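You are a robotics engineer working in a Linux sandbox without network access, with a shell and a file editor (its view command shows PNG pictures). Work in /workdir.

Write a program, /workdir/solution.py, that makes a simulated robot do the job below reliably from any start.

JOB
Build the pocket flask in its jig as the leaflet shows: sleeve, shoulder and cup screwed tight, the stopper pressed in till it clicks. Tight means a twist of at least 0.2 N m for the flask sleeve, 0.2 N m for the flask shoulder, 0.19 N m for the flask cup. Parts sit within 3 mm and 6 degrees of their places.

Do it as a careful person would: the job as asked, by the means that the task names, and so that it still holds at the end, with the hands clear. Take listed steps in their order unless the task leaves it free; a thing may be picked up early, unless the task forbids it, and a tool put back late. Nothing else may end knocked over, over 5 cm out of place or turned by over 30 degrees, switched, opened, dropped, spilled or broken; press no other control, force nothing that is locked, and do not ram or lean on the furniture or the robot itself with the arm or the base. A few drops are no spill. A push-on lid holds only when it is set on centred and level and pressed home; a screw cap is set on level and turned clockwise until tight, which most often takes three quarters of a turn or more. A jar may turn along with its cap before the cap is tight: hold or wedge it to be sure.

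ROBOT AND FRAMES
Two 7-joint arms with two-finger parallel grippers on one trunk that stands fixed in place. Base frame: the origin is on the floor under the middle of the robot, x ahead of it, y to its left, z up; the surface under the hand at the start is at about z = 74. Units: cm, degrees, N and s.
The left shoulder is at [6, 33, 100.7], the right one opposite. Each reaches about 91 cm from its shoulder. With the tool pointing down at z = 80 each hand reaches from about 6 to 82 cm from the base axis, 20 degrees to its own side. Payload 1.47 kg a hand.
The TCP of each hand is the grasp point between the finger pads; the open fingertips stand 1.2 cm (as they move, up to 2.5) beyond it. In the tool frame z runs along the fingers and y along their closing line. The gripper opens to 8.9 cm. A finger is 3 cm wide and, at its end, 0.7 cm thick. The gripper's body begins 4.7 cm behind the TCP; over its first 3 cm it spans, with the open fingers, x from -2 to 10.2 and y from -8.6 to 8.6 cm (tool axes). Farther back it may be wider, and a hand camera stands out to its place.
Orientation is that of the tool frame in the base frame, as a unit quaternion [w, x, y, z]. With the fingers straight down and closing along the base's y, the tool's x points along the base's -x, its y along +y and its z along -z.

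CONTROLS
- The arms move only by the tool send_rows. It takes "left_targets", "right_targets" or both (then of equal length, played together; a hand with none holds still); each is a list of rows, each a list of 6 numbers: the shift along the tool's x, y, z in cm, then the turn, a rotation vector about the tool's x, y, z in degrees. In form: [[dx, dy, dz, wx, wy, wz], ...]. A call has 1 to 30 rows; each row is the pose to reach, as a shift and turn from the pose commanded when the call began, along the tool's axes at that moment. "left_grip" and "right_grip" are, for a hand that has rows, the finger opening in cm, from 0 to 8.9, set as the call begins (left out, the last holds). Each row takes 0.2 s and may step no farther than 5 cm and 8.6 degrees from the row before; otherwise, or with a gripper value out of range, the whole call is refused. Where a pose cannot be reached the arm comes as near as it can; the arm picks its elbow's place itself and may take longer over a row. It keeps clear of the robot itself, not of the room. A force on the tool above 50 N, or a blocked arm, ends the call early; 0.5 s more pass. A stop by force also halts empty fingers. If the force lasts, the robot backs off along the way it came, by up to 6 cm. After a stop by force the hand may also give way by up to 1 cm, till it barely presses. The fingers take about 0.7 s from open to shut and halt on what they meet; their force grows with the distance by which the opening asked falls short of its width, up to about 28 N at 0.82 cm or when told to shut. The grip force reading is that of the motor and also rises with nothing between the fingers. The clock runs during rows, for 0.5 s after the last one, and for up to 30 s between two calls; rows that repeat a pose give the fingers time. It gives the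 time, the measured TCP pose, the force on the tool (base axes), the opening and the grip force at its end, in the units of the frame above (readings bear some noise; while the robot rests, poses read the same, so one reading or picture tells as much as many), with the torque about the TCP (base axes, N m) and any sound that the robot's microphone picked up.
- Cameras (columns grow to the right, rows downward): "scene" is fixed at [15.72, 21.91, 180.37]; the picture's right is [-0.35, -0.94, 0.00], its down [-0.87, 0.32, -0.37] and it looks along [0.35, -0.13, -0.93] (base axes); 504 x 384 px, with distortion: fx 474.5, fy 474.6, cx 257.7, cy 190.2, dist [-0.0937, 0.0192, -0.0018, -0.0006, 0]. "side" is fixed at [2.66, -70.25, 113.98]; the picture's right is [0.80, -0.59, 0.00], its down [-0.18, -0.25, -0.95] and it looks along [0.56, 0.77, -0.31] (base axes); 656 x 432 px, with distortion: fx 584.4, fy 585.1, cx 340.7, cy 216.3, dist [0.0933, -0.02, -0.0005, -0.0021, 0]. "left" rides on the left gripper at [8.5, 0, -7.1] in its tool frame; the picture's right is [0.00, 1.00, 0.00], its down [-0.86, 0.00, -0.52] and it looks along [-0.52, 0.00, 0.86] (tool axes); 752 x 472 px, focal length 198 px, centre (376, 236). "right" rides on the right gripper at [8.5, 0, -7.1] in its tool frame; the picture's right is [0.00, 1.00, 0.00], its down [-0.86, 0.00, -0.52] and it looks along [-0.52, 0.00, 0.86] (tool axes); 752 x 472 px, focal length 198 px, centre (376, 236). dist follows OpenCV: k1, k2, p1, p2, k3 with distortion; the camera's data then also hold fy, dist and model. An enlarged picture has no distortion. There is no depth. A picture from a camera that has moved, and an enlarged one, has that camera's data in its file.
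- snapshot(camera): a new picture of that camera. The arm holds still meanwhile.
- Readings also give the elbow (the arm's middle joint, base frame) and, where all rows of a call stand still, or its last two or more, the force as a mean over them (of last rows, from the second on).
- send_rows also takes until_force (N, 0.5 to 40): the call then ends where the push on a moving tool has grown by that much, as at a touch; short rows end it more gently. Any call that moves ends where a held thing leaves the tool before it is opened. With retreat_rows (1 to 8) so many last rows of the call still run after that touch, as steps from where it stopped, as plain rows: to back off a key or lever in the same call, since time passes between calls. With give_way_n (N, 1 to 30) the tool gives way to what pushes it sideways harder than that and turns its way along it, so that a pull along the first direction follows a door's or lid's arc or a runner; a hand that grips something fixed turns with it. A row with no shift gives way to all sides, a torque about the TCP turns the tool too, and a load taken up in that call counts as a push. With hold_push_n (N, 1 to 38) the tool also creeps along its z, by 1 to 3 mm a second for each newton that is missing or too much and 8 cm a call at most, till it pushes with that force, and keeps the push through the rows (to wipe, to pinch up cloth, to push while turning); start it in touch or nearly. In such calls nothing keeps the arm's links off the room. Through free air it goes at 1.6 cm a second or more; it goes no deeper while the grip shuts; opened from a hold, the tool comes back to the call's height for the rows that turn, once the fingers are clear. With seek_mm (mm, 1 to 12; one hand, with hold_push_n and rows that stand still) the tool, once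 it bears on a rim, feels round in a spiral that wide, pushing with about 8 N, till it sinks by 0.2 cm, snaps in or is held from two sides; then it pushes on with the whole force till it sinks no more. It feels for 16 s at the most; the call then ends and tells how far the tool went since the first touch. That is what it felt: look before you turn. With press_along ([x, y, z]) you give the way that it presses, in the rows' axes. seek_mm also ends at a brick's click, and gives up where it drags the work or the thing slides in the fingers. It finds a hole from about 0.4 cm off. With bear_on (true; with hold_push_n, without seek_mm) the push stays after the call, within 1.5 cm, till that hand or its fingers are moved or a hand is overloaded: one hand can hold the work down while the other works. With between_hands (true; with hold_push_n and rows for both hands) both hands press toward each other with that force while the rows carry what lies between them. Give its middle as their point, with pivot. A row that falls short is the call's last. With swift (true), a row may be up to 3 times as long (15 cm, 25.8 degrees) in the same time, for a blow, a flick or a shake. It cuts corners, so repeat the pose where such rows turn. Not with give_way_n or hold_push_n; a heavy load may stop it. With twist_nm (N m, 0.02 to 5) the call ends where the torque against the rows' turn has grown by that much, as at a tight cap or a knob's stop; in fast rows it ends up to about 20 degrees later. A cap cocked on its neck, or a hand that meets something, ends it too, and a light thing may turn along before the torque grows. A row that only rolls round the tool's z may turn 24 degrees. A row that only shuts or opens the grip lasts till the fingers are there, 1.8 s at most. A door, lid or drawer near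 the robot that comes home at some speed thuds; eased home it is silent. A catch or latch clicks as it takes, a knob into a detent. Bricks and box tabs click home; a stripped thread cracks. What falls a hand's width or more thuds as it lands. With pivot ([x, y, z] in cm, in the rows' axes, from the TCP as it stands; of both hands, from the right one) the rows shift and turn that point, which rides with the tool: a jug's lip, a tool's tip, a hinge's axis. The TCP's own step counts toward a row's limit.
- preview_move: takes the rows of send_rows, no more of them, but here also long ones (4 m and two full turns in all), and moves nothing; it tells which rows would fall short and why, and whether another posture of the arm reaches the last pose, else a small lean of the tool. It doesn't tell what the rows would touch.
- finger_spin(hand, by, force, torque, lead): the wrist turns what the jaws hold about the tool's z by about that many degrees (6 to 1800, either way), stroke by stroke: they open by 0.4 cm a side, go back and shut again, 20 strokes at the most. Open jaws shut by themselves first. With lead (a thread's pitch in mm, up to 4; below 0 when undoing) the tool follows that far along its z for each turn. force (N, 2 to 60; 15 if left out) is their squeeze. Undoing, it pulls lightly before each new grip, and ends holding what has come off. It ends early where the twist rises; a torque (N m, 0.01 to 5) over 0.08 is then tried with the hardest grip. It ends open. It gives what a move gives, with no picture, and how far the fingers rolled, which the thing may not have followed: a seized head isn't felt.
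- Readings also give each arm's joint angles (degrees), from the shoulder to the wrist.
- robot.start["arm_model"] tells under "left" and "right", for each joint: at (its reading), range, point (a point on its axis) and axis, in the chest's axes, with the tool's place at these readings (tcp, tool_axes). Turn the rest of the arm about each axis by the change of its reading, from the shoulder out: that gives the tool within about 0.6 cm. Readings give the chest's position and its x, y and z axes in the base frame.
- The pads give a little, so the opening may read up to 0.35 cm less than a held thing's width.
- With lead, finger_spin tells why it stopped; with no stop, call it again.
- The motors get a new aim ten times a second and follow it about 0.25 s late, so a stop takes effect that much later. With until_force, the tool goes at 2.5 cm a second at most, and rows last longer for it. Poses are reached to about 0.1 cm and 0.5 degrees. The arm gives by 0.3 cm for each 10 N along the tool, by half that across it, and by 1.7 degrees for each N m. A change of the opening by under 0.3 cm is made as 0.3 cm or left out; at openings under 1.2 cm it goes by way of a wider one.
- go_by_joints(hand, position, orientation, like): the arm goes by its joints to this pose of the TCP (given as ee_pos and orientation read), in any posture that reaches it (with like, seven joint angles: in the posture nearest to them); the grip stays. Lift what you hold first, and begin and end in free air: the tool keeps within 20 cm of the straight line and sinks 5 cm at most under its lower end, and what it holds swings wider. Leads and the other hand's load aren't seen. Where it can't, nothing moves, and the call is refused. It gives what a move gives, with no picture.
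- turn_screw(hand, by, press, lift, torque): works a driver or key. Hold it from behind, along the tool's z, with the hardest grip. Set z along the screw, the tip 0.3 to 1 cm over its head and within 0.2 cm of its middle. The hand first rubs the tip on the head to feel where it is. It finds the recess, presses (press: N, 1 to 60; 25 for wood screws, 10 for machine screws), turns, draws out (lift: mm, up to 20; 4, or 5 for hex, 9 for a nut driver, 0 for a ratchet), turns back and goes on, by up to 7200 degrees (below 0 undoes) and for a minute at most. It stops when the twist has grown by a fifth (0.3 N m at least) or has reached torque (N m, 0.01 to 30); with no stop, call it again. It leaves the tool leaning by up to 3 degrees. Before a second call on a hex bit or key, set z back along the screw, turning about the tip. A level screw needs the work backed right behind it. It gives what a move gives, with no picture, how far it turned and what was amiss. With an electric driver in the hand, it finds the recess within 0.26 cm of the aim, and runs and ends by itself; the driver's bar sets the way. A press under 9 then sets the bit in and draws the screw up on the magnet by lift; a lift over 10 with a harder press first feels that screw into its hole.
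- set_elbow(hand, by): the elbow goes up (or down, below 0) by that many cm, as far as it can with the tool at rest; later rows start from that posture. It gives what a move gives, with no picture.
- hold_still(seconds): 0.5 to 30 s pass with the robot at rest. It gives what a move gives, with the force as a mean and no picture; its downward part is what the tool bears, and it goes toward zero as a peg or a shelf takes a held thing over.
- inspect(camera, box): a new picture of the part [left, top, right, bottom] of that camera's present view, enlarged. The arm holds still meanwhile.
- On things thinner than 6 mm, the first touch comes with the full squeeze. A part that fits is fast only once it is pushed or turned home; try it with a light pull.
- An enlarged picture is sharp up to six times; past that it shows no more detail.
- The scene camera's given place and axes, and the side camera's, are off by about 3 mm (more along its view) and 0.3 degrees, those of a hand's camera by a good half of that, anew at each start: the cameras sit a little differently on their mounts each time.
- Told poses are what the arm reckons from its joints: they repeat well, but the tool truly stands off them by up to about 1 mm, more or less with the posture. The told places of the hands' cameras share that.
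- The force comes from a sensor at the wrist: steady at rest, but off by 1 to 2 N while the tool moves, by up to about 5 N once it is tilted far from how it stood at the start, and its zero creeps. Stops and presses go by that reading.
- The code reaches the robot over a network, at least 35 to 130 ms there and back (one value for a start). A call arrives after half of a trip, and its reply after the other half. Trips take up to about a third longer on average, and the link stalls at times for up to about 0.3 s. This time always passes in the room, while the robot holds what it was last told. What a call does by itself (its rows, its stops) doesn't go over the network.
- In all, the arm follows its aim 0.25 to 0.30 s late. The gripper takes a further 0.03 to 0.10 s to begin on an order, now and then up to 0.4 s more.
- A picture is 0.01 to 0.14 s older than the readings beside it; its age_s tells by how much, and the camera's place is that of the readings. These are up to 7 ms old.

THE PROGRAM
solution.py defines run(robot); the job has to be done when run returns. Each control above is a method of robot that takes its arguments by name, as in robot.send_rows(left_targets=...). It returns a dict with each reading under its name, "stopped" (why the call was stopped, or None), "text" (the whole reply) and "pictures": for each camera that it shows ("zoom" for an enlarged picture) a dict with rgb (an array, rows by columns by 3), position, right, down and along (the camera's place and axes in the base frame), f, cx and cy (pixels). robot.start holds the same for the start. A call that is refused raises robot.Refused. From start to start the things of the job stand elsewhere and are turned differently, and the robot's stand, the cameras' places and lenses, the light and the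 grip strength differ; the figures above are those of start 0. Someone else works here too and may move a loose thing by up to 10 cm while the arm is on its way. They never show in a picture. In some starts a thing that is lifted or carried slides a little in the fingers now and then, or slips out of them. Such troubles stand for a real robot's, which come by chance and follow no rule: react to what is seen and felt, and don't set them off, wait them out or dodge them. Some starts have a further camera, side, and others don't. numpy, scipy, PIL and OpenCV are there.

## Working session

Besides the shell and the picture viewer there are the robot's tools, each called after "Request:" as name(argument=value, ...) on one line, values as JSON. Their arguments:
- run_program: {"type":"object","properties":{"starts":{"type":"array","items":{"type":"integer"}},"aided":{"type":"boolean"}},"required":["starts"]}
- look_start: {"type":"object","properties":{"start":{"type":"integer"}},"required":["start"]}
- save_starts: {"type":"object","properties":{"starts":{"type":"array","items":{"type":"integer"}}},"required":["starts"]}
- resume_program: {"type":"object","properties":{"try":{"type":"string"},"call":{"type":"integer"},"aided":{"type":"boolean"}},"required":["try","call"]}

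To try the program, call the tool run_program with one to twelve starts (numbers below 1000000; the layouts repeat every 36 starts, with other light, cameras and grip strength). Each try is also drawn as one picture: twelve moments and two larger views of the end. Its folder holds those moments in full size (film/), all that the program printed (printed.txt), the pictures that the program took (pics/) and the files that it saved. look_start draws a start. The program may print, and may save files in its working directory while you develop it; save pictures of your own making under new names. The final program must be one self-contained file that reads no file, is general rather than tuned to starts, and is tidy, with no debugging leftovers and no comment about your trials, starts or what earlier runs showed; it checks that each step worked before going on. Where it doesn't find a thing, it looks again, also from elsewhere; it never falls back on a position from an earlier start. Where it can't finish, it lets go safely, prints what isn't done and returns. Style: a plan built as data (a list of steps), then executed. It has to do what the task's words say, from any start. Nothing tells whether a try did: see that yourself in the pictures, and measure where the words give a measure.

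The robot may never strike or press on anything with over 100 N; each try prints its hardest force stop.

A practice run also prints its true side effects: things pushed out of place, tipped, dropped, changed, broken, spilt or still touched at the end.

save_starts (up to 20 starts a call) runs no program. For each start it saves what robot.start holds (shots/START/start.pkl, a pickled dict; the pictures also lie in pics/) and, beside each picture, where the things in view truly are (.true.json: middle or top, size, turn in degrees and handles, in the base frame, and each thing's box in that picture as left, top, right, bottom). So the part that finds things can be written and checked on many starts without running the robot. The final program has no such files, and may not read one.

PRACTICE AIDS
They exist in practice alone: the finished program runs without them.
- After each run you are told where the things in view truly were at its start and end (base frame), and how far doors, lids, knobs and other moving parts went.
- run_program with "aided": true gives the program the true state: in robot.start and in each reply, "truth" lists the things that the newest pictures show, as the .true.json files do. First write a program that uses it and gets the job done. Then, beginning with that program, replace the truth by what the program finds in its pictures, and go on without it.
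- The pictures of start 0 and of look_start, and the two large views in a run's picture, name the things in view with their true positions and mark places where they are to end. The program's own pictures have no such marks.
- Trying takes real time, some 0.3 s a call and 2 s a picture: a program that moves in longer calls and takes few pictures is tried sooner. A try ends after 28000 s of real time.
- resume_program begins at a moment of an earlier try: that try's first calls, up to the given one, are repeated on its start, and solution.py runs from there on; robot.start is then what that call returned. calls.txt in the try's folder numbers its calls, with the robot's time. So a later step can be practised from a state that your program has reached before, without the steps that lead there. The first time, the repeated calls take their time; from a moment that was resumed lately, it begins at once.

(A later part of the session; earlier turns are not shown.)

```bash
cd /workdir; cat src/g_ways.py; cat dev/hooks.py dev/e5.py dev/spy.py dev/build.sh
```

```text
# ---------------------------------------------------------------- choosing how to take and set a part

SIGHT = 5.5                 # how far the hand stands aside so that its camera sees what is under it
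NEVER = 100.0               # the cost of a stance that cannot be taken


@dataclass(eq=False)
class Step:
    part: Shape
    mark: Shape             # what it is centred on
    seat: float             # height of its underside over the bench when it is home
    hold: float             # height on it at which the fingers take it
    twist: float = 0.0      # it is screwed on this tight
    pressed: bool = False   # it is pressed in till it clicks
    early: float = 0.0      # it is let go, or meets its thread, this far above its seat
    soft: bool = False      # it squashes in the grip and slides out at a touch
    slack: float = 0.27     # how far above its seat it may seem to be and still count as home
    way_round: float = None  # heading of its x axis, where that matters

    @property
    def width(self):
        return 2 * self.part.radius

    def stance(self, pose, yaw, lean):
        """Where the hand stands to hold the part at this pose; lean is its tilt when the part is upright."""
        toward_camera = turn(yaw * Z) @ -X
        stance = Stance(np.zeros(3), yaw, wrap(lean + np.degrees(np.arctan2(-pose.axis @ toward_camera, pose.axis[2]))))
        if self.part.height > 8:
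            height, beyond = self.hold, 1.2
        else:
            height, beyond = self.hold + 1.1 * abs(np.sin(np.radians(lean))), 0.0
        return stance.shifted(pose([0, 0, height]) + (beyond - tip_reach(self.width)) * stance.pose.axis)


@dataclass
class Way:
    """One way to carry a part from where it is to a goal."""
    cost: float
    arm: Arm
    lean: float
    pick_yaw: float
    put_yaw: float
    goal: Pose


def lies(pose):
    return abs(pose.axis[2]) < 0.7


def upright(pose):
    """The axes of a part that stands upright and faces the same way."""
    return turn(heading(pose.R[:, 0]) * Z)


def yaws_for(pose, lean):
    """The yaws at which the fingers close across the part's axis."""
    return np.array([heading(pose.axis) + 180 * (lean > 0)]) if lies(pose) else np.arange(0, 360, 10.0)


def aside(stance):
    """The stance, moved so that the camera is nearer to being over where the fingers were."""
    return stance.shifted(turn(stance.yaw * Z) @ X * SIGHT)


def stance_costs(bench, arm, stances, opening, skip, lift):
    """What it costs to work at each of these stances and to rise from it by lift."""
    room = bench.room([stance.pose for stance in stances], hand_balls(opening), skip)
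    strain = np.array([max(arm.strain(Stance(stance.p + rise * Z, stance.yaw, share * stance.tilt))
                           for rise, share in [(0, 1), (lift, 1)] + [(lift, 0.5)] * int(abs(stance.tilt) > 45))
                       for stance in stances])
    return 6 * np.maximum(1.3 - room, 0) ** 2 + 2 * strain ** 2 + NEVER * ((room < 0.1) | (strain >= 1))


def choose_way(bench, arms, step, goals, skip=(), lift=5.0):
    """The best way to bring the part to one of the goals, or None."""
    pose, best = bench.things[step.part], None
    if lies(pose):
        leans = [sign * lean for sign in (1, -1) for lean in range(45, 121, 10)]
    else:
        leans = [wrap(tilt + 180 * (pose.axis[2] < 0)) for tilt in
                 ((0, 8, -8, 15, -15, 22, -22, 30) if pose.axis[2] > 0 else (35, -35, 45, -45))]
    for arm, lean in product(arms, leans):
        yaws = yaws_for(pose, lean)
        picks = [step.stance(pose, yaw, lean) for yaw in yaws]
        if not bench.within(arm, picks[0].p):
            continue
        rate = 0.02 if lies(pose) else 0.08
        beside = [step.part, *skip] if bench.on_jig(step.part) else [step.part]
        first = stance_costs(bench, arm, picks, step.width + 1.6, beside, 5) + rate * abs(picks[0].tilt)
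        first += 0.01 * np.linalg.norm(pose.p - arm.shoulder)
        if step.way_round is not None:
            first += NEVER * (np.abs(wrap(yaws - heading(pose.R[:, 0]), 180)) > 35)
        for goal in goals:
            put_yaws = yaws_for(goal, lean)
            puts = [step.stance(goal, yaw, lean) for yaw in put_yaws]
            bound = best.cost if best else NEVER
            if first.min() >= bound or not -70 < puts[0].tilt < 86 or not bench.within(arm, puts[0].p):
                continue
            second = stance_costs(bench, arm, puts, step.width + 1, [step.part, *skip], lift) + rate * abs(puts[0].tilt)
            turned = wrap(put_yaws - yaws[:, None])
            costs = first[:, None] + second + 0.002 * np.abs(turned)
            if step.way_round is not None:
                costs += NEVER * (np.abs(wrap(turned + heading(pose.R[:, 0]) - step.way_round)) > 5)
            i, j = np.unravel_index(costs.argmin(), costs.shape)
            if costs[i, j] < bound:
                best = Way(costs[i, j], arm, lean, yaws[i], put_yaws[j], goal)
    return best


def easiest_grip(bench, arms, step, pose, skip):
    """The arm and the yaw with which the part is best held from straight above."""
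    yaws = yaws_for(pose, 0)
    costs = np.array([stance_costs(bench, arm, [step.stance(pose, yaw, 0) for yaw in yaws], step.width + 1.6,
                                   [step.part, *skip], 0) for arm in arms])
    i, j = np.unravel_index(costs.argmin(), costs.shape)
    return arms[i], yaws[j]


def free_spots(bench, arms, part, radius):
    """A few bare places on the bench, within easy reach, where a thing of this radius may be put."""
    jig, here = bench.things[JIG].p, part.middle(bench.things[part])
    places = jig + grid((X, 19, 2), (Y, 42, 2))
    free = np.min([shape.distance(pose.inverse(places + Z)) for shape, pose in bench.things.items() if shape is not part]
                  + [bench.from_plates(places[None])[0], np.linalg.norm(places - jig, axis=1) - 11,
                     bench.wall - 10 - places[:, 1]], axis=0)
    reach = np.min([np.linalg.norm((places - arm.shoulder)[:, :2], axis=1) for arm in arms], axis=0)
    cost = (np.maximum(radius + 3 - free, 0) + 0.03 * np.linalg.norm(places - here, axis=1)
            + 0.3 * np.maximum(np.abs(reach - 50) - 7, 0))
    spots = []
    for k in np.argsort(cost):
        if free[k] > radius + 0.7 and len(spots) < 5 and all(np.linalg.norm(places[k] - spot) > 7 for spot in spots):
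            spots.append(places[k])
    return spots


def way_to_right(bench, arms, step):
    """A way to stand a part up on the bench, else to lay it so that it can be stood up next."""
    part = step.part
    way = choose_way(bench, arms, step, [Pose(spot) for spot in free_spots(bench, arms, part, part.radius)])
    if way and way.cost < 5:
        return way
    goals = []
    for spot in free_spots(bench, arms, part, np.hypot(part.radius, part.height / 2)):
        arm = min(arms, key=lambda arm: np.linalg.norm(arm.shoulder - spot))
        axes = turn((heading(spot - arm.shoulder) - 55 * arm.sign) * Z) @ turn(90 * Y)
        goals.append(Pose(spot + part.radius * Z - axes[:, 2] * part.height / 2, axes))
    other = choose_way(bench, arms, step, goals)
    return other if other and (not way or other.cost + 3 < way.cost) else way


def way_back(bench, arm, step):
    """A way to set a held part down on the bench, upright or lying as it is."""
    pose, now = bench.things[step.part], arm.stance
    ways = []
    for spot in free_spots(bench, [arm], step.part, np.hypot(step.part.radius, step.part.height / 2 * lies(pose))):
        goal = (Pose(spot + step.part.radius * Z - pose.axis * step.part.height / 2, pose.R) if lies(pose) else Pose(spot))
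        lean = now.tilt - step.stance(pose, now.yaw, 0).tilt
        yaws = [now.yaw] if lies(pose) else yaws_for(goal, lean)
        costs = stance_costs(bench, arm, [step.stance(goal, yaw, lean) for yaw in yaws], step.width + 1.2, [step.part], 5)
        ways.append(Way(costs.min() + NEVER * (not bench.within(arm, spot)), arm, lean, now.yaw, yaws[costs.argmin()], goal))
    return min(ways, key=lambda way: way.cost)


from PIL import Image
_refine=refine; _kept=[0]; _spy=[None]
def refine(pictures,shape,pose,slides,pivots=(),others=(),reach=0.14):
    f=_refine(pictures,shape,pose,slides,pivots,others,reach)
    import sys; who=sys._getframe(1).f_code.co_name
    if _spy[0] is not None and who!='_quiet' and not who.startswith(('find','<','survey','verify')):
        pic=pictures[0]; _kept[0]+=1; nm='k%03d_%03d_%s_%s'%(_kept[0],_spy[0].n,shape.name.replace(' ','_').replace("'",''),who)
        log('    fit',nm,'moved',f.pose.p-pose.p,'tilt %.1f yaw %.1f match %.2f'%(angle_between(f.pose.axis,pose.axis),heading(f.pose.R[:,0]),f.match))
        N=[(a.name,b.p,b.R) for a,b in [(shape,f.pose)]+list(others)]
        pickle.dump((pic.rgb if not getattr(pic,'_saved',None) else pic._saved,{k:(v if k!='tool' else (v.p,v.R)) for k,v in pic.__dict__.items() if k not in('rgb','_slopes')},N),open(nm+'.pkl','wb'))
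        if not getattr(pic,'_saved',None): pic._saved=nm+'.pkl'
    return f
def _note(s,*a): log(' [%d %.0fs]'%(s.robot.n,max(x.reading['time_s'] for x in s.arms)),*a)
Builder.note=_note
def _peek(s,step,tag):
    if not s.robot.truth: return
    S=step.part; c=s.jig([0,0,step.seat+S.height/2]); rad=max(4,S.height/2+2)
    sc=s.robot.start['pictures'].get('side')
    if sc is None: s.robot.snapshot(camera='scene')
    else:
        d=c-sc['position']; z=d@sc['along']; x=d@sc['right']/z; y=d@sc['down']/z; r2=x*x+y*y; k=1+sc['dist'][0]*r2+sc['dist'][1]*r2*r2
        u=sc['cx']+sc['f']*x*k; v=sc['cy']+sc['f']*y*k; hh=max(36,sc['f']*rad/z); W,H=sc['rgb'].shape[1::-1]; hw=hh*W/H
        u=np.clip(u,hw,W-hw); v=np.clip(v,hh,H-hh)
        z=s.robot.inspect(camera='side',box=[int(u-hw),int(v-hh),int(u+hw),int(v+hh)])['pictures']['zoom']
        Image.fromarray(z['rgb']).save('side_%03d_%s_%s.png'%(s.robot.n,S.name.split()[-1],tag))
    t=s.robot.truth[S.name if S is not LINER else 'slim glass liner']
    s.note('TRUTH',tag,S.name,t['centre'],t['yaw'],'tilt',t['tilt'],t['foot_top_z'])
Builder.peek=_peek
def tpose(S,t):
    c=np.array(t['centre'])
    if S is RING: return Pose(np.r_[c[:2]+[0,1.05],75.95],turn(t['yaw']*Z))
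    if t['tilt']>45:
        R=turn(t['yaw']*Z)@turn(90*Y); return Pose(np.r_[c[:2],74+S.radius]-R[:,2]*S.height/2,R)
    return Pose(np.r_[c[:2],t['foot_top_z'][0]],turn((t['yaw']+30*(S is FOOT))*Z))
def true_bench(T,J=None):
    T['glass liner']=T['slim glass liner']
    if J is None: J=np.r_[np.array(T['carrying ring']['centre'][:2])+[-6.05,24.6],74]
    th={JIG:Pose(J),STAND:Pose(J+[5,16.3,0])}
    for st in PLAN: th[st.part]=tpose(st.part,T[st.part.name])
    m=np.ones(CELLS.shape[:2],np.uint8); d=CELLS-J
    for x0,x1,y0,y1 in((-5.7,5.7,-5.7,5.7),(1,9,12.3,20.3),(2,10,-30,-12),(-95,-24,-95,95)): m[(d[...,0]>x0)&(d[...,0]<x1)&(d[...,1]>y0)&(d[...,1]<y1)]=0
    f=(ndimage.distance_transform_edt(m)*CELL).astype(np.float32)
    return Bench(th,J[1]+54,J[1]-49,J[0]+21,f)
def keep(name,pics,extra=None):
    pickle.dump(([{k:(v if k!='tool' else (v.p,v.R)) for k,v in p.__dict__.items() if k!='_slopes'} for p in pics],extra),open(name+'.pkl','wb'))


def _survey(s):
    for arm in s.arms: arm.move(arm.drawn_in(arm.stance.at_height(max(arm.pose.p[2],100)),STRETCH))
    pics=s.look_round(); keep('survey%03d'%s.robot.n,pics,dict(s.robot.truth))
    b=true_bench(s.robot.truth,s.jig.p if JIG in s.bench.things else None)
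    for S in s.built:
        if S in s.bench.things: b.things[S]=s.bench.things[S]
    s.bench=b; s.arms[0].outermost=b.wall-13.5
Builder.survey=_survey
def _probe(s,step,arm):
    if step.part is CUP:
        s.peek(step,'tight')
        for S in (SHOULDER,SLEEVE): s.note('   yaw',S.name,s.robot.truth[S.name]['yaw'])
        if PROBE:
          for t in (.45,.6,.8,1.1):
            arm.call("finger_spin", by=90, force=25, torque=t, lead=PITCH); s.note('probe',t,arm.reading["fingers rolled"],arm.reading["stopped"],arm.reading.get("heard"))
            s.peek(step,'probe'); s.note('   yaw',[s.robot.truth[S.name]['yaw'] for S in (SHOULDER,SLEEVE,FOOT)])
Builder.probe=_probe
def look_ends(b):
    pose=b.bench.things[SLEEVE]; arm=b.arms[0]; pics=[]; tags=[]
    b.make_room(arm)
    for z,sg in((13.4,1),(0,-1)):
        c=pose([0,0,z]); best=None
        for yaw in range(0,360,15):
            for out,dz in((10,12),(7,12),(10,17)):
                st=Stance(np.zeros(3),yaw); st=st.shifted(c+sg*out*pose.axis+(dz+2)*Z-st.pose(CAMERA_AT))
                loc=CAMERA_AXES@(st.pose.inverse(c)-CAMERA_AT)
                cost=stance_costs(b.bench,arm,[st],8.9,[],3)[0]+angle_between(loc,Z)/30+(dz+10-out)/10+100*(not b.bench.within(arm,st.p))
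                if best is None or cost<best[0]: best=(cost,st)
        if best[0]<50:
            b.travel(arm,best[1],8.9); pics.append(arm.look(c,4)); tags.append(z)
    keep('ends',pics,(tags,pose.p,pose.R))
def run(robot):
    global PROBE
    robot=_spy[0]=Spy(robot); b=Builder(robot)
    b.survey(); PROBE=b.jig.p[1]>6
    for arm in b.arms[::-1]: b.calibrate(arm); b.note('cal',arm.axis,arm.mount-CAMERA_AT)
    look_ends(b)
    log('LEFT',[s.part.name for s in b.build(PLAN)])
import pickle, time
np.set_printoptions(precision=3,suppress=True,linewidth=220)
def log(*a):
    with open('log.txt','a') as f: print(*a,file=f)
class Spy:
    def __init__(s,robot):
        s._r=robot; s.Refused=robot.Refused; s.start=robot.start; s.n=0; s.k=0; s.truth={}
        s._keep('start',{},robot.start)
    def _keep(s,name,k,r):
        d={a:b for a,b in r.items() if a!='pictures'}
        d['pictures']={c:{a:b for a,b in p.items() if a!='rgb'} for c,p in r.get('pictures',{}).items()}
        for t in r.get('truth') or []: s.truth[t['name']]=t
        with open('trace.pkl','ab') as f: pickle.dump((s.n,name,k,d),f)
    def __getattr__(s,name):
        def call(**k):
            r=getattr(s._r,name)(**k); s.n+=1; s._keep(name,k,r); return r
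        return call
#!/bin/bash
# usage: build.sh tail.py
cd /workdir; cat src/[a-y]_*.py dev/spy.py dev/hooks.py "$1" > solution.py; python3 -m py_compile solution.py
```

```bash
cd /workdir; cat runs/016_start7/log.txt | cut -c1-220
```

```text
    fit k001_028_jig_calibrate moved [ 0.051 -0.052  0.124] tilt 0.0 yaw 0.0 match 0.99
    fit k002_031_jig_calibrate moved [-0.018  0.035  0.116] tilt 0.0 yaw 0.0 match 0.99
 [31 67s] cal [56.517 13.942 74.   ] [0.162 0.13  0.12 ]
    fit k003_035_jig_calibrate moved [0.033 0.018 0.014] tilt 0.0 yaw 0.0 match 1.00
    fit k004_038_jig_calibrate moved [-0.005  0.022  0.003] tilt 0.0 yaw 0.1 match 0.94
 [38 91s] cal [56.581 14.013 74.   ] [-0.001 -0.14   0.008]
 [43 103s] way flask foot left [  0.681   0.    100.    100.   ]
    fit k005_046_flask_foot_sight_loose moved [ 0.02  -0.005  0.   ] tilt 0.0 yaw -54.0 match 0.95
    fit k006_053_flask_foot_sight_held moved [ 0.008  0.018 -0.032] tilt 0.0 yaw -54.0 match 0.81
    fit k007_053_foots_hexagon_sight_held moved [ 0.004 -0.026  0.049] tilt 0.0 yaw -54.3 match 0.97
    fit k008_054_jig_sight_mark moved [ 0.001 -0.005  0.   ] tilt 0.0 yaw 0.1 match 0.94
 [56 124s] put [ 0.052 -0.005  1.179] [-0.5 -0.5 -0.6]
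    fit k009_059_flask_foot_check moved [ 0.024  0.04  -0.057] tilt 0.5 yaw -59.7 match 0.91
 [59 127s] check [ 0.022  0.026 -0.057] 0.5 0.91
 [60 127s] TRUTH after flask foot [56.5, 14.0, 76.8] -90.0 tilt 0 [75.2, 78.4]
 [60 127s] way foot spring right [  0.641   0.    220.    220.   ]
    fit k010_064_foot_spring_sight_loose moved [-0.012  0.001  0.   ] tilt 0.0 yaw -61.0 match 0.96
    fit k011_071_foot_spring_sight_held moved [ 0.028 -0.007  0.012] tilt 0.0 yaw -60.6 match 0.94
    fit k012_072_flask_foot_sight_mark moved [0.017 0.018 0.   ] tilt 0.0 yaw -59.7 match 0.90
 [74 164s] put [0.101 0.024 3.521] [ 0.36 -0.16 -0.11]
    fit k013_077_foot_spring_check moved [0.048 0.04  0.121] tilt 0.5 yaw -60.6 match 0.92
 [77 167s] check [0.192 0.089 0.271] 0.5 0.92
 [78 167s] TRUTH after foot spring [56.5, 13.9, 77.6] -68.0 tilt 0 [76.8, 78.4]
 [78 167s] way liner cushion right [  0.718   0.    110.    110.   ]
    fit k014_081_liner_cushion_sight_loose moved [0.027 0.043 0.   ] tilt 0.0 yaw 13.0 match 0.99
    fit k015_087_liner_cushion_sight_held moved [ 0.062 -0.11   0.074] tilt 0.0 yaw 12.6 match 0.49
    fit k016_087_liner_cushion_sight_held moved [-0.035  0.077 -0.116] tilt 0.5 yaw 12.6 match 0.92
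    fit k017_088_flask_foot_sight_mark moved [ 0.017 -0.001  0.   ] tilt 0.0 yaw -59.7 match 0.93
 [90 188s] put [-0.004 -0.032  4.303] [0.3 0.  0.3]
    fit k018_093_liner_cushion_check moved [ 0.028 -0.156  0.166] tilt 1.7 yaw 13.6 match 0.47
    fit k019_093_liner_cushion_check moved [-0.01  -0.081  0.142] tilt 0.8 yaw 13.7 match 0.90
 [93 191s] check [ 0.173 -0.072  0.14 ] 8.7 0.9
 [94 191s] TRUTH after liner cushion [56.7, 14.0, 79.3] 12.0 tilt 9 [77.7, 80.8]
 [94 191s] TROUBLE it sits askew
 [94 191s] way liner cushion left [ 0.587  0.    30.    30.   ]
    fit k020_104_liner_cushion_sight_held moved [ 0.112  0.102 -0.206] tilt 0.0 yaw 13.5 match 0.34
    fit k021_104_liner_cushion_sight_held moved [ 0.139  0.025 -0.031] tilt 1.4 yaw 13.4 match 0.52
    fit k022_105_flask_foot_sight_mark moved [ 0.004 -0.004  0.   ] tilt 0.0 yaw -59.7 match 0.94
 [107 225s] put [ 0.128 -0.073  4.49 ] [-0.4  0.1 -0.1]
    fit k023_110_liner_cushion_check moved [-0.002  0.015 -0.037] tilt 0.3 yaw 13.7 match 0.96
 [110 228s] check [0.05  0.072 0.413] 0.3 0.96
 [111 228s] TRUTH after liner cushion [56.6, 14.1, 79.5] 12.0 tilt 0 [78.4, 80.6]
 [111 228s] TROUBLE it sits askew
 [111 228s] way liner cushion left [ 0.585  0.    30.    30.   ]
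    fit k024_119_liner_cushion_sight_held moved [ 0.064  0.023 -0.178] tilt 0.0 yaw 16.0 match 0.74
    fit k025_120_flask_foot_sight_mark moved [ 0.009 -0.021  0.   ] tilt 0.0 yaw -59.7 match 0.96
 [122 245s] put [ 0.106 -0.012  4.335] [-0.5 -0.1  0. ]
    fit k026_125_liner_cushion_check moved [-0.018  0.072 -0.01 ] tilt 2.5 yaw 14.1 match 0.55
    fit k027_125_liner_cushion_check moved [-0.027  0.071  0.162] tilt 1.6 yaw 14.4 match 0.94
 [125 248s] check [ 0.139 -0.129  0.163] 8.0 0.94
 [126 248s] TRUTH after liner cushion [56.7, 13.9, 79.2] 13.0 tilt 8 [77.7, 80.8]
 [126 248s] TROUBLE it sits askew
 [126 248s] way liner cushion left [ 0.587  0.    30.    30.   ]
    fit k028_135_liner_cushion_sight_held moved [ 0.121  0.07  -0.16 ] tilt 0.0 yaw 14.0 match 0.37
    fit k029_135_liner_cushion_sight_held moved [-0.039 -0.058  0.049] tilt 0.2 yaw 13.9 match 0.42
    fit k030_136_flask_foot_sight_mark moved [ 0.    -0.018  0.   ] tilt 0.0 yaw -59.7 match 0.94
 [138 267s] put [ 0.101 -0.068  4.424] [0.23 0.1  3.26]
    fit k031_141_liner_cushion_check moved [-0.005 -0.083 -0.012] tilt 3.3 yaw 13.8 match 0.49
    fit k032_141_liner_cushion_check moved [0.084 0.049 0.021] tilt 2.4 yaw 14.0 match 0.97
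 [141 271s] check [-0.125  0.024  0.168] 8.9 0.97
 [142 271s] TRUTH after liner cushion [56.4, 14.1, 79.3] 12.0 tilt 9 [77.6, 80.9]
 [142 271s] TROUBLE it sits askew
 [142 271s] way liner cushion left [ 0.584  0.    30.    30.   ]
    fit k033_151_liner_cushion_sight_held moved [-0.129 -0.114  0.161] tilt 0.0 yaw 13.5 match 0.38
    fit k034_151_liner_cushion_sight_held moved [-0.004 -0.011  0.042] tilt 0.2 yaw 13.4 match 0.48
    fit k035_152_flask_foot_sight_mark moved [-0.018 -0.017  0.   ] tilt 0.0 yaw -59.7 match 0.94
 [154 289s] put [-0.044 -0.066  4.749] [-0.8 -0.3 -0.4]
    fit k036_157_liner_cushion_check moved [-0.079 -0.016  0.044] tilt 2.7 yaw 14.0 match 0.54
    fit k037_157_liner_cushion_check moved [-0.03   0.092 -0.106] tilt 2.2 yaw 14.4 match 0.97
 [157 292s] check [ 0.157 -0.117  0.191] 9.1 0.97
 [158 292s] TRUTH after liner cushion [56.7, 13.9, 79.3] 13.0 tilt 9 [77.6, 81.0]
 [158 292s] TROUBLE it sits askew
 [158 292s] way liner cushion left [ 0.587  0.    30.    30.   ]
    fit k038_167_liner_cushion_sight_held moved [ 0.091  0.057 -0.124] tilt 0.0 yaw 13.9 match 0.33
    fit k039_167_liner_cushion_sight_held moved [-0.059 -0.064  0.069] tilt 0.0 yaw 13.8 match 0.43
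 [167 308s] TROUBLE it does not show between the fingers
    fit k040_168_liner_cushion_sight_held moved [ 0.107  0.088 -0.176] tilt 0.0 yaw 13.9 match 0.36
    fit k041_168_liner_cushion_sight_held moved [-0.07  -0.067  0.081] tilt 0.1 yaw 13.8 match 0.41
    fit k042_172_liner_cushion_sight_held moved [ 0.074 -0.04  -0.121] tilt 0.0 yaw -56.3 match 0.44
    fit k043_172_liner_cushion_sight_held moved [ 0.142 -0.069 -0.118] tilt 1.1 yaw -56.3 match 0.45
LEFT ['liner cushion', 'glass liner', 'spacer ring', 'flask sleeve', 'neck seal', 'flask shoulder', 'carrying ring', 'flask stopper', 'inner beaker', 'flask cup']
```

```bash
cd /workdir; grep -v "^    fit" runs/016_start10/log.txt | cut -c1-200; echo; grep -h cushion runs/016_start4/log.txt runs/016_start16/log.txt | cut -c1-200
```

```text
 [34 81s] cal [56.52  13.937 74.   ] [ 0.067 -0.143  0.276]
 [41 108s] cal [56.493 13.969 74.   ] [ 0.071 -0.066 -0.083]
 [46 123s] way flask foot right [  0.724   0.    110.    110.   ]
 [62 170s] put [0.02 0.03 1.15] [0.1 0.1 0.5]
 [65 174s] check [ 0.009  0.017 -0.067] 0.2 0.91
 [66 174s] TRUTH after flask foot [56.5, 14.0, 76.8] -150.0 tilt 0 [75.2, 78.4]
 [66 174s] way foot spring right [  0.578   0.    130.    130.   ]
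 [79 202s] put [0.045 0.052 3.426] [0.11 0.08 0.03]
 [82 205s] check [ 0.004 -0.004  0.003] 1.6 0.89
 [83 205s] TRUTH after foot spring [56.5, 14.1, 77.6] 116.0 tilt 0 [76.8, 78.4]
 [83 205s] way liner cushion left [ 0.581  0.    70.    70.   ]
 [97 243s] put [-0.084 -0.007  4.295] [ 0.1 -0.2  0.5]
 [100 246s] check [ 0.067 -0.17   0.179] 9.3 0.94
 [101 246s] TRUTH after liner cushion [56.6, 13.9, 79.3] -124.0 tilt 9 [77.7, 80.9]
 [101 246s] TROUBLE it sits askew
 [101 246s] way liner cushion left [ 0.586  0.    30.    30.   ]
 [113 272s] put [-0.016  0.005  4.488] [-0.1  0.3  0.9]
 [116 276s] check [-0.187  0.109  0.364] 1.6 0.95
 [117 276s] TRUTH after liner cushion [56.4, 14.1, 79.5] -124.0 tilt 1 [78.3, 80.7]
 [117 276s] TROUBLE it sits askew
 [117 276s] way liner cushion left [ 0.582  0.    30.    30.   ]
 [129 300s] put [-0.006  0.033  4.409] [0.2 0.3 0.5]
 [132 303s] check [ 0.052 -0.051  0.151] 8.1 0.93
 [133 303s] TRUTH after liner cushion [56.6, 13.9, 79.3] -123.0 tilt 8 [77.7, 80.8]
 [133 303s] TROUBLE it sits askew
 [133 303s] way liner cushion left [ 0.585  0.    30.    30.   ]
 [145 328s] put [0.06  0.048 4.528] [0.2 0.5 1.2]
 [148 332s] check [-0.078  0.055 -0.014] 0.4 0.95
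 [149 332s] TRUTH after liner cushion [56.5, 14.0, 79.1] -125.0 tilt 0 [78.0, 80.2]
 [149 332s] way glass liner left [ 0.693  0.    40.    40.   ]
 [155 344s] TROUBLE stopped in row 5 (left hand): the held thing left the tool; the commanded pose is now the measured one
 [181 395s] way glass liner left [ 0.699  0.    40.    40.   ]
 [195 430s] put [-0.003  0.019  4.927] [-0.2  0.6  0.5]
 [198 434s] check [0.083 0.069 0.005] 0.3 0.83
 [199 434s] TRUTH after glass liner [56.6, 14.1, 85.1] 28.0 tilt 0 [78.9, 91.4]
 [199 434s] way spacer ring left [ 0.6  0.  70.  70. ]
 [211 464s] put [ 0.125  0.107 14.681] [0.1 0.6 1. ]
 [214 467s] check [0.072 0.054 0.015] 0.3 0.8
 [215 467s] TRUTH after spacer ring [56.6, 14.1, 89.3] 146.0 tilt 0 [88.7, 89.9]
 [229 506s] way flask sleeve left [ 0.519  0.    60.    60.   ]
 [243 543s] put [0.005 0.019 3.854] [-0.4  0.3  0.5]
 [244 591s] spin [0.027 0.106 3.264] 544.0 the twist at the wrist rose to the torque asked for [0.06 0.05 0.84] None
 [247 594s] check [-0.012  0.002 -0.032] 0.6 0.89
 [248 594s] TRUTH after flask sleeve [56.5, 14.0, 84.1] -130.0 tilt 0 [77.4, 90.8]
 [248 594s] way neck seal right [  2.035   8.    240.    240.   ]
 [258 623s] TROUBLE it does not show between the fingers
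 [284 674s] way neck seal right [  2.035   8.    240.    240.   ]
 [298 708s] put [ 0.043  0.052 17.128] [0.2 0.3 0. ]
 [301 711s] check [0.074 0.11  0.008] 0.4 0.9
 [302 711s] TRUTH after neck seal [56.6, 14.1, 91.2] 167.0 tilt 0 [90.8, 91.7]
 [302 711s] way flask shoulder right [  1.934   8.    180.    180.   ]
 [314 738s] put [ 0.033  0.051 16.635] [0.5 0.2 0.2]
 [321 804s] spin [ 0.001 -0.025 16.15 ] 525.0 the twist at the wrist rose to the torque asked for [0.41 0.17 0.87] None
 [324 807s] check [-0.038 -0.035 -0.074] 0.6 0.81
 [325 807s] TRUTH after flask shoulder [56.5, 14.0, 92.0] 12.0 tilt 0 [90.0, 94.0]
 [325 807s] way carrying ring right [  1.94   8.   240.   240.  ]
 [338 840s] put [ 0.082  0.141 17.835] [-0.39 -0.34  3.83]
 [341 843s] check [ 0.014  0.065 -0.105] 1.1 0.68
 [342 843s] TRUTH after carrying ring [56.5, 13.0, 92.1] -89.0 tilt 0 [91.8, 92.4]
 [342 843s] way flask stopper right [  1.997   8.    290.    240.   ]
 [354 871s] put [ 0.08   0.058 18.934] [-0.41 -0.21  3.7 ]
 [355 874s] press 24 [ 0.298  0.395 18.764] [-1.82 -1.66 18.39] snap
 [359 879s] check [ 0.048  0.067 -0.056] 0.2 0.97
 [360 879s] TRUTH after flask stopper [56.5, 14.0, 94.1] -133.0 tilt 0 [92.8, 95.5]
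 [360 879s] way inner beaker right [  2.019   8.    280.    230.   ]
 [372 908s] put [ 0.121  0.043 19.415] [0.3 0.1 0.7]
 [375 912s] check [0.127 0.095 0.031] 0.1 0.97
 [376 912s] TRUTH after inner beaker [56.5, 13.9, 94.7] 167.0 tilt 0 [93.4, 96.0]
 [376 912s] way flask cup left [ 0.638  0.    30.    30.   ]
 [389 948s] put [-0.028 -0.046 18.84 ] [0.1 0.4 1.4]
 [390 994s] spin [-0.089  0.003 18.521] 524.0 the twist at the wrist rose to the torque asked for [ 0.73 -0.02  1.16] None
 [391 994s] TRUTH tight flask cup [56.5, 14.0, 94.5] 7.0 tilt 0 [92.5, 96.5]
 [391 994s]    yaw flask shoulder 15.0
 [391 994s]    yaw flask sleeve -128.0
 [392 1007s] probe 0.45 1.0 the twist at the wrist rose to the torque asked for None
 [393 1007s] TRUTH probe flask cup [56.5, 14.0, 94.5] 6.0 tilt 0 [92.5, 96.5]
 [393 1007s]    yaw [15.0, -129.0, -150.0]
 [394 1019s] probe 0.6 10.0 the twist at the wrist rose to the torque asked for None
 [395 1019s] TRUTH probe flask cup [56.5, 14.0, 94.5] 6.0 tilt 0 [92.5, 96.5]
 [395 1019s]    yaw [14.0, -130.0, -150.0]
 [396 1032s] probe 0.8 9.0 the twist at the wrist rose to the torque asked for None
 [397 1032s] TRUTH probe flask cup [56.5, 14.0, 94.5] 6.0 tilt 0 [92.5, 96.5]
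 [397 1032s]    yaw [14.0, -130.0, -150.0]
 [398 1047s] probe 1.1 90.0 None None
 [399 1047s] TRUTH probe flask cup [56.5, 14.0, 94.5] 4.0 tilt 0 [92.5, 96.5]
 [399 1047s]    yaw [12.0, -131.0, -152.0]
 [402 1051s] check [-0.072  0.015 -0.057] 0.7 0.95
 [403 1051s] TRUTH after flask cup [56.5, 14.0, 94.5] 4.0 tilt 0 [92.5, 96.5]
LEFT []

 [79 178s] way liner cushion left [ 0.61  0.   90.   90.  ]
    fit k014_083_liner_cushion_sight_loose moved [-0.009  0.026  0.   ] tilt 0.0 yaw 134.0 match 0.96
    fit k015_089_liner_cushion_sight_held moved [-0.016  0.103 -0.217] tilt 0.0 yaw 130.2 match 0.94
    fit k017_095_liner_cushion_check moved [-0.006  0.023 -0.008] tilt 0.1 yaw 134.0 match 0.96
 [96 211s] TRUTH after liner cushion [51.5, -1.1, 79.1] 134.0 tilt 0 [78.0, 80.2]
    fit k021_105_liner_cushion_sight_mark moved [-0.014 -0.009  0.   ] tilt 0.0 yaw 134.0 match 0.96
 [81 196s] way liner cushion right [  2.2   8.  220.  220. ]
    fit k014_084_liner_cushion_sight_loose moved [ 0.045 -0.03   0.   ] tilt 0.0 yaw 49.0 match 0.96
    fit k015_091_liner_cushion_sight_held moved [-0.031  0.009 -0.143] tilt 0.0 yaw 48.1 match 0.88
    fit k017_097_liner_cushion_check moved [ 0.085 -0.03   0.038] tilt 3.6 yaw 49.4 match 0.61
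 [98 225s] TRUTH after liner cushion [66.3, 9.1, 79.3] 50.0 tilt 9 [77.8, 80.8]
    fit k021_109_liner_cushion_sight_mark moved [-0.02  -0.005  0.   ] tilt 0.0 yaw 49.4 match 0.62
```

```bash
cd /workdir; cat dev/sk2.py dev/sk.py dev/lib.py dev/mont.py; python3 dev/sk2.py '016_start7/k0[12][046]*cushion*'
```

```text
from sk import *
ims=[]
for pat in sys.argv[1:]:
    for f in sorted(glob.glob('/workdir/runs/'+pat)):
        p,items=lk(f); a=draw(p,items[:1]); b=draw(p,[]); a[:,376:]=b[:,376:]; im=np.ascontiguousarray(a[:,126:626]); cv2.putText(im,f.split('/')[-2][9:]+' '+f.split('/')[-1][:-4],(4,16),0,.5,(255,255,0),1); ims.append(im)
mont(ims,cols=3)
import sys
from lib import *
def lk(f):
    p,items=loadkeep(f)
    if isinstance(p.rgb,str): p.rgb=pickle.load(open(os.path.join(os.path.dirname(f),p.rgb),'rb'))[0]
    return p,items
if __name__=='__main__':
    ims=[]
    for pat in sys.argv[1:]:
        for f in sorted(glob.glob('/workdir/runs/'+pat)):
            p,items=lk(f); im=draw(p,items[:1]); cv2.putText(im,f.split('/')[-2][4:]+' '+f.split('/')[-1][:-4],(4,16),0,.55,(255,255,0),1); ims.append(im)
    mont(ims,cols=2)
import sys,pickle,json,glob,os,time
for _f in sorted(glob.glob('/workdir/src/[a-y]_*.py')): exec(compile(open(_f).read(),_f,'exec'),globals())
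from mont import mont
np.set_printoptions(precision=3,suppress=True,linewidth=200)
def draw(pic,items,gamma=0.75,k=1):
    im=(255*(pic.rgb/255.)**gamma).astype(np.uint8)
    if k!=1: im=cv2.resize(im,None,fx=k,fy=k,interpolation=cv2.INTER_CUBIC)
    for shape,pose in items:
        pts,_=pic.outline(shape,pose)
        for u in pic.project(pose(pts)): cv2.circle(im,tuple(np.round(((u+.5)*k-.5)*16).astype(int)),12,(255,0,255),-1,cv2.LINE_AA,4)
    return im
def loadpkl(f,opening=8.9):
    z=pickle.load(open(f,'rb')); A=np.array([z['right'],z['down'],z['along']])
    return Picture(z,z['position']-A.T@CAMERA_AXES@CAMERA_AT,opening)
def truth(s):
    T={}
    for f in sorted(glob.glob(f'/workdir/shots/{s}/pics/*.true.json')):
        for t in json.load(open(f))['things']: T[t['name']]=t
    T['glass liner']=T['slim glass liner']
    return T
def loadkeep(f):
    rgb,d,items=pickle.load(open(f,'rb'))
    p=Picture.__new__(Picture); p.__dict__.update(d); p.rgb=rgb; p.tool=Pose(*d['tool']); p._slopes={}
    N={v.name:v for v in globals().values() if isinstance(v,Shape)}
    return p,[(N[n],Pose(a,b)) for n,a,b in items]
import sys
from PIL import Image, ImageDraw
def mont(files,out='/workdir/m.png',cols=3,w=None,crop=None,gamma=1,label=True):
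    ims=[Image.open(f).convert('RGB') if isinstance(f,str) else Image.fromarray(f) for f in files]
    if crop: ims=[i.crop((int(i.width*crop),0,int(i.width*(1-crop)),i.height)) for i in ims]
    if w: ims=[i.resize((w,int(i.height*w/i.width)),Image.LANCZOS) for i in ims]
    if gamma!=1: ims=[i.point(lambda v:int(255*(v/255)**gamma)) for i in ims]
    W=max(i.width for i in ims);H=max(i.height for i in ims)
    M=Image.new('RGB',(W*cols,H*((len(ims)+cols-1)//cols)))
    for k,i in enumerate(ims):
        if label and isinstance(files[k],str): ImageDraw.Draw(i).text((3,3),files[k].split('/')[-1],fill=(255,255,0))
        M.paste(i,(W*(k%cols),H*(k//cols)))
    M.save(out)
```

View /workdir/m.png

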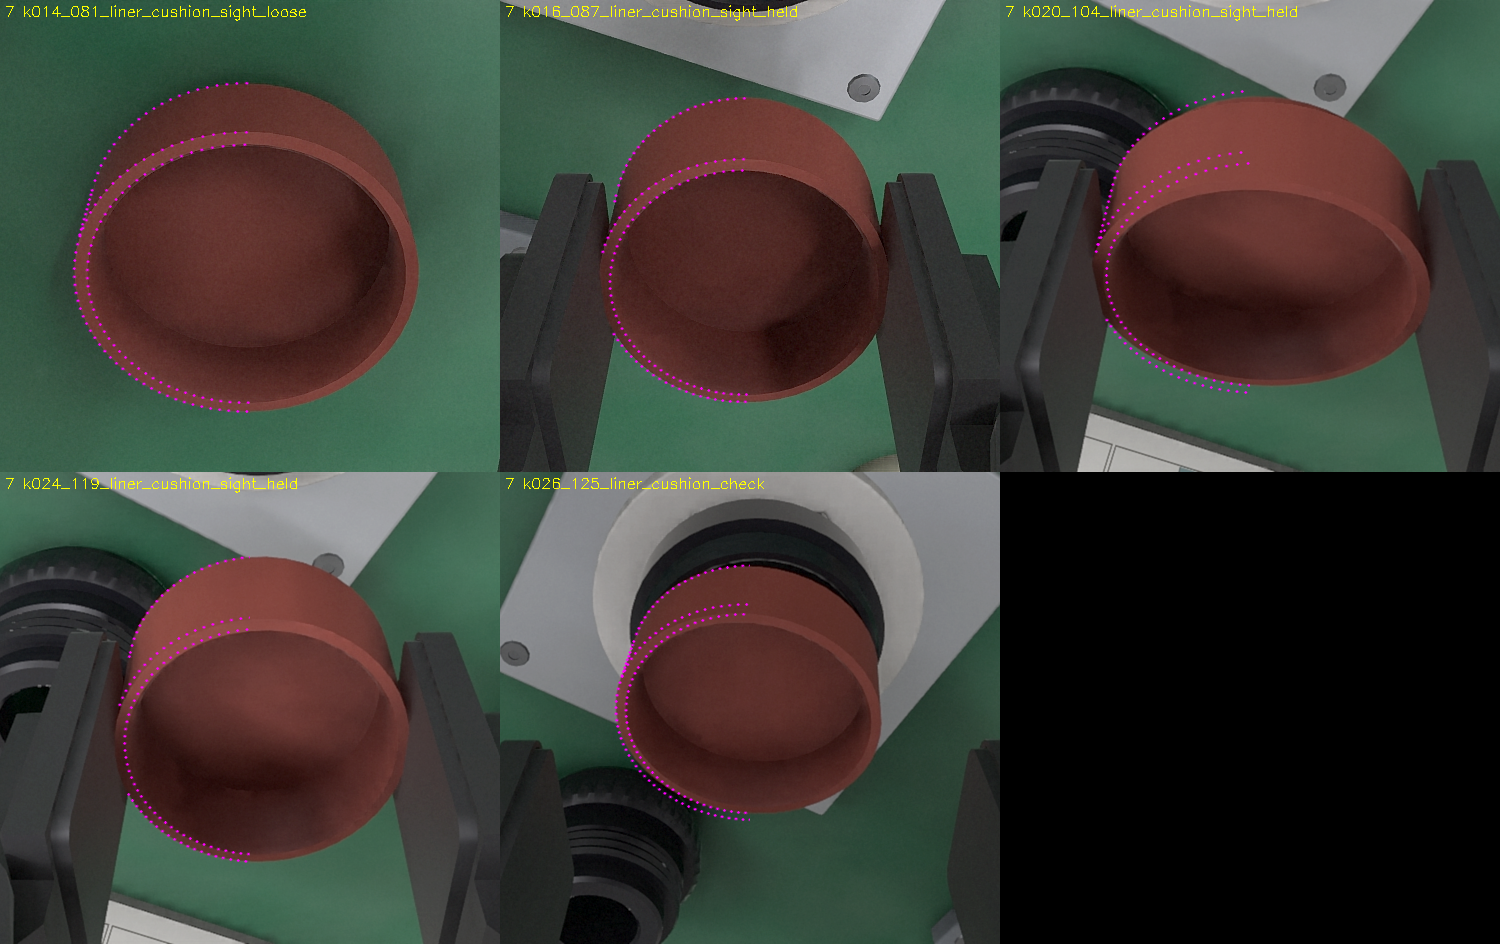

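```bash
cd /workdir; for r in runs/01[0-6]_*; do echo "== $r $(grep -m1 -h 'SQUEEZE =' $r/solution.py | cut -c1-20) $(grep -h 'Step(CUSHION' $r/solution.py)"; grep -v "^    fit" $r/log.txt | awk '/TRUTH after foot spring/{print; f=1; next} /way glass liner/{f=0} f' | grep -E "put|seek|TRUTH" | cut -c1-130 | head -8; done
```

```text
== runs/010_start2  
== runs/011_start13  PLAN=[Step(FOOT,JIG,1.2,5.76,1.1),Step(SPRING,FOOT,2.9,2.03,1.0),Step(CUSHION,FOOT,4.5,5.2,1.0),Step(LINER,CUSHION,5.0,4.55,8.4),
== runs/011_start3  PLAN=[Step(FOOT,JIG,1.2,5.76,1.1),Step(SPRING,FOOT,2.9,2.03,1.0),Step(CUSHION,FOOT,4.5,5.2,1.0),Step(LINER,CUSHION,5.0,4.55,8.4),
== runs/012_start13  PLAN=[Step(FOOT,JIG,1.2,5.76,1.1),Step(SPRING,FOOT,2.9,2.03,1.0),Step(CUSHION,FOOT,4.5,5.2,1.0),Step(LINER,CUSHION,5.0,4.55,8.4),
== runs/012_start3  PLAN=[Step(FOOT,JIG,1.2,5.76,1.1),Step(SPRING,FOOT,2.9,2.03,1.0),Step(CUSHION,FOOT,4.5,5.2,1.0),Step(LINER,CUSHION,5.0,4.55,8.4),
== runs/013_start13      Step(CUSHION, FOOT, seat=4.0, hold=1.0, squeeze=0.3),
 [42 84s] TRUTH after foot spring [51.5, 4.0, 77.6] 76.0 tilt 0 [76.8, 78.4]
 [54 106s] put True [ 0.034 -0.055  3.75 ] [ 0.2  0.1 -0.1]
 [58 110s] TRUTH after liner cushion [51.5, 3.7, 79.5] 79.0 tilt 0 [78.4, 80.6]
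== runs/013_start23      Step(CUSHION, FOOT, seat=4.0, hold=1.0, squeeze=0.3),
 [43 88s] TRUTH after foot spring [66.5, -1.0, 77.6] 145.0 tilt 0 [76.8, 78.4]
 [55 111s] put True [0.025 0.001 3.926] [ 0.   0.1 -0.1]
 [59 114s] TRUTH after liner cushion [66.5, -1.4, 79.5] -72.0 tilt 0 [78.4, 80.6]
== runs/013_start3      Step(CUSHION, FOOT, seat=4.0, hold=1.0, squeeze=0.3),
 [44 99s] TRUTH after foot spring [51.5, -1.0, 77.6] 51.0 tilt 0 [76.8, 78.4]
 [58 128s] put True [ 0.06  -0.046  3.885] [-0.3  0.1 -0.2]
 [62 132s] TRUTH after liner cushion [51.8, -1.3, 79.5] 91.0 tilt 0 [78.4, 80.6]
== runs/014_start10      Step(CUSHION, FOOT, seat=4.0, hold=1.0, squeeze=0.4, early=0.1),
 [44 90s] TRUTH after foot spring [56.5, 14.0, 77.6] 116.0 tilt 0 [76.8, 78.4]
 [56 114s] put True [-0.005  0.043  4.52 ] [0.3 0.2 0.5]
 [60 117s] TRUTH after liner cushion [56.6, 14.2, 79.5] -123.0 tilt 0 [78.4, 80.6]
== runs/014_start4      Step(CUSHION, FOOT, seat=4.0, hold=1.0, squeeze=0.4, early=0.1),
 [45 107s] TRUTH after foot spring [51.5, -1.0, 77.6] 83.0 tilt 0 [76.8, 78.4]
 [57 128s] put False [-0.013  0.029  4.164] [-0.15 -0.51  0.01]
 [61 131s] TRUTH after liner cushion [51.5, -1.5, 79.5] 134.0 tilt 0 [78.4, 80.6]
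== runs/014_start7      Step(CUSHION, FOOT, seat=4.0, hold=1.0, squeeze=0.4, early=0.1),
 [43 89s] TRUTH after foot spring [56.5, 14.0, 77.6] -69.0 tilt 0 [76.8, 78.4]
 [54 107s] put False [0.038 0.031 4.112] [ 0.32 -0.05 -0.45]
 [58 110s] TRUTH after liner cushion [56.9, 13.6, 79.5] 13.0 tilt 0 [78.4, 80.6]
== runs/014_start9      Step(CUSHION, FOOT, seat=4.0, hold=1.0, squeeze=0.4, early=0.1),
 [42 80s] TRUTH after foot spring [56.5, 4.1, 77.6] 96.0 tilt 0 [76.8, 78.4]
 [53 101s] put True [-0.043 -0.009  4.33 ] [-0.94  0.21  2.68]
 [57 104s] TRUTH after liner cushion [56.6, 4.0, 79.3] -90.0 tilt 8 [77.7, 80.8]
== runs/015_start10 SQUEEZE = 0.9            Step(CUSHION, FOOT, seat=4.0, hold=1.0, early=0.05, soft=True),
== runs/015_start16 SQUEEZE = 0.9            Step(CUSHION, FOOT, seat=4.0, hold=1.0, early=0.05, soft=True),
== runs/015_start4 SQUEEZE = 0.9            Step(CUSHION, FOOT, seat=4.0, hold=1.0, early=0.05, soft=True),
== runs/015_start7 SQUEEZE = 0.9            Step(CUSHION, FOOT, seat=4.0, hold=1.0, early=0.05, soft=True),
== runs/016_start10 SQUEEZE = 0.9            Step(CUSHION, FOOT, seat=4.0, hold=1.0, early=0.05, soft=True),
 [83 205s] TRUTH after foot spring [56.5, 14.1, 77.6] 116.0 tilt 0 [76.8, 78.4]
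 [97 243s] put [-0.084 -0.007  4.295] [ 0.1 -0.2  0.5]
 [101 246s] TRUTH after liner cushion [56.6, 13.9, 79.3] -124.0 tilt 9 [77.7, 80.9]
 [113 272s] put [-0.016  0.005  4.488] [-0.1  0.3  0.9]
 [117 276s] TRUTH after liner cushion [56.4, 14.1, 79.5] -124.0 tilt 1 [78.3, 80.7]
 [129 300s] put [-0.006  0.033  4.409] [0.2 0.3 0.5]
 [133 303s] TRUTH after liner cushion [56.6, 13.9, 79.3] -123.0 tilt 8 [77.7, 80.8]
 [145 328s] put [0.06  0.048 4.528] [0.2 0.5 1.2]
== runs/016_start16 SQUEEZE = 0.9            Step(CUSHION, FOOT, seat=4.0, hold=1.0, early=0.05, soft=True),
 [81 196s] TRUTH after foot spring [66.5, 8.9, 77.6] -161.0 tilt 0 [76.8, 78.4]
 [94 222s] put [-0.023  0.011  4.367] [-0.1  0.1  0.7]
 [98 225s] TRUTH after liner cushion [66.3, 9.1, 79.3] 50.0 tilt 9 [77.8, 80.8]
== runs/016_start4 SQUEEZE = 0.9            Step(CUSHION, FOOT, seat=4.0, hold=1.0, early=0.05, soft=True),
 [79 178s] TRUTH after foot spring [51.5, -1.1, 77.6] 83.0 tilt 0 [76.8, 78.4]
 [92 208s] put [-0.007 -0.05   4.333] [ 0.1 -0.2  0.5]
 [96 211s] TRUTH after liner cushion [51.5, -1.1, 79.1] 134.0 tilt 0 [78.0, 80.2]
== runs/016_start7 SQUEEZE = 0.9            Step(CUSHION, FOOT, seat=4.0, hold=1.0, early=0.05, soft=True),
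 [78 167s] TRUTH after foot spring [56.5, 13.9, 77.6] -68.0 tilt 0 [76.8, 78.4]
 [90 188s] put [-0.004 -0.032  4.303] [0.3 0.  0.3]
 [94 191s] TRUTH after liner cushion [56.7, 14.0, 79.3] 12.0 tilt 9 [77.7, 80.8]
 [107 225s] put [ 0.128 -0.073  4.49 ] [-0.4  0.1 -0.1]
 [111 228s] TRUTH after liner cushion [56.6, 14.1, 79.5] 12.0 tilt 0 [78.4, 80.6]
 [122 245s] put [ 0.106 -0.012  4.335] [-0.5 -0.1  0. ]
 [126 248s] TRUTH after liner cushion [56.7, 13.9, 79.2] 13.0 tilt 8 [77.7, 80.8]
 [138 267s] put [ 0.101 -0.068  4.424] [0.23 0.1  3.26]
```

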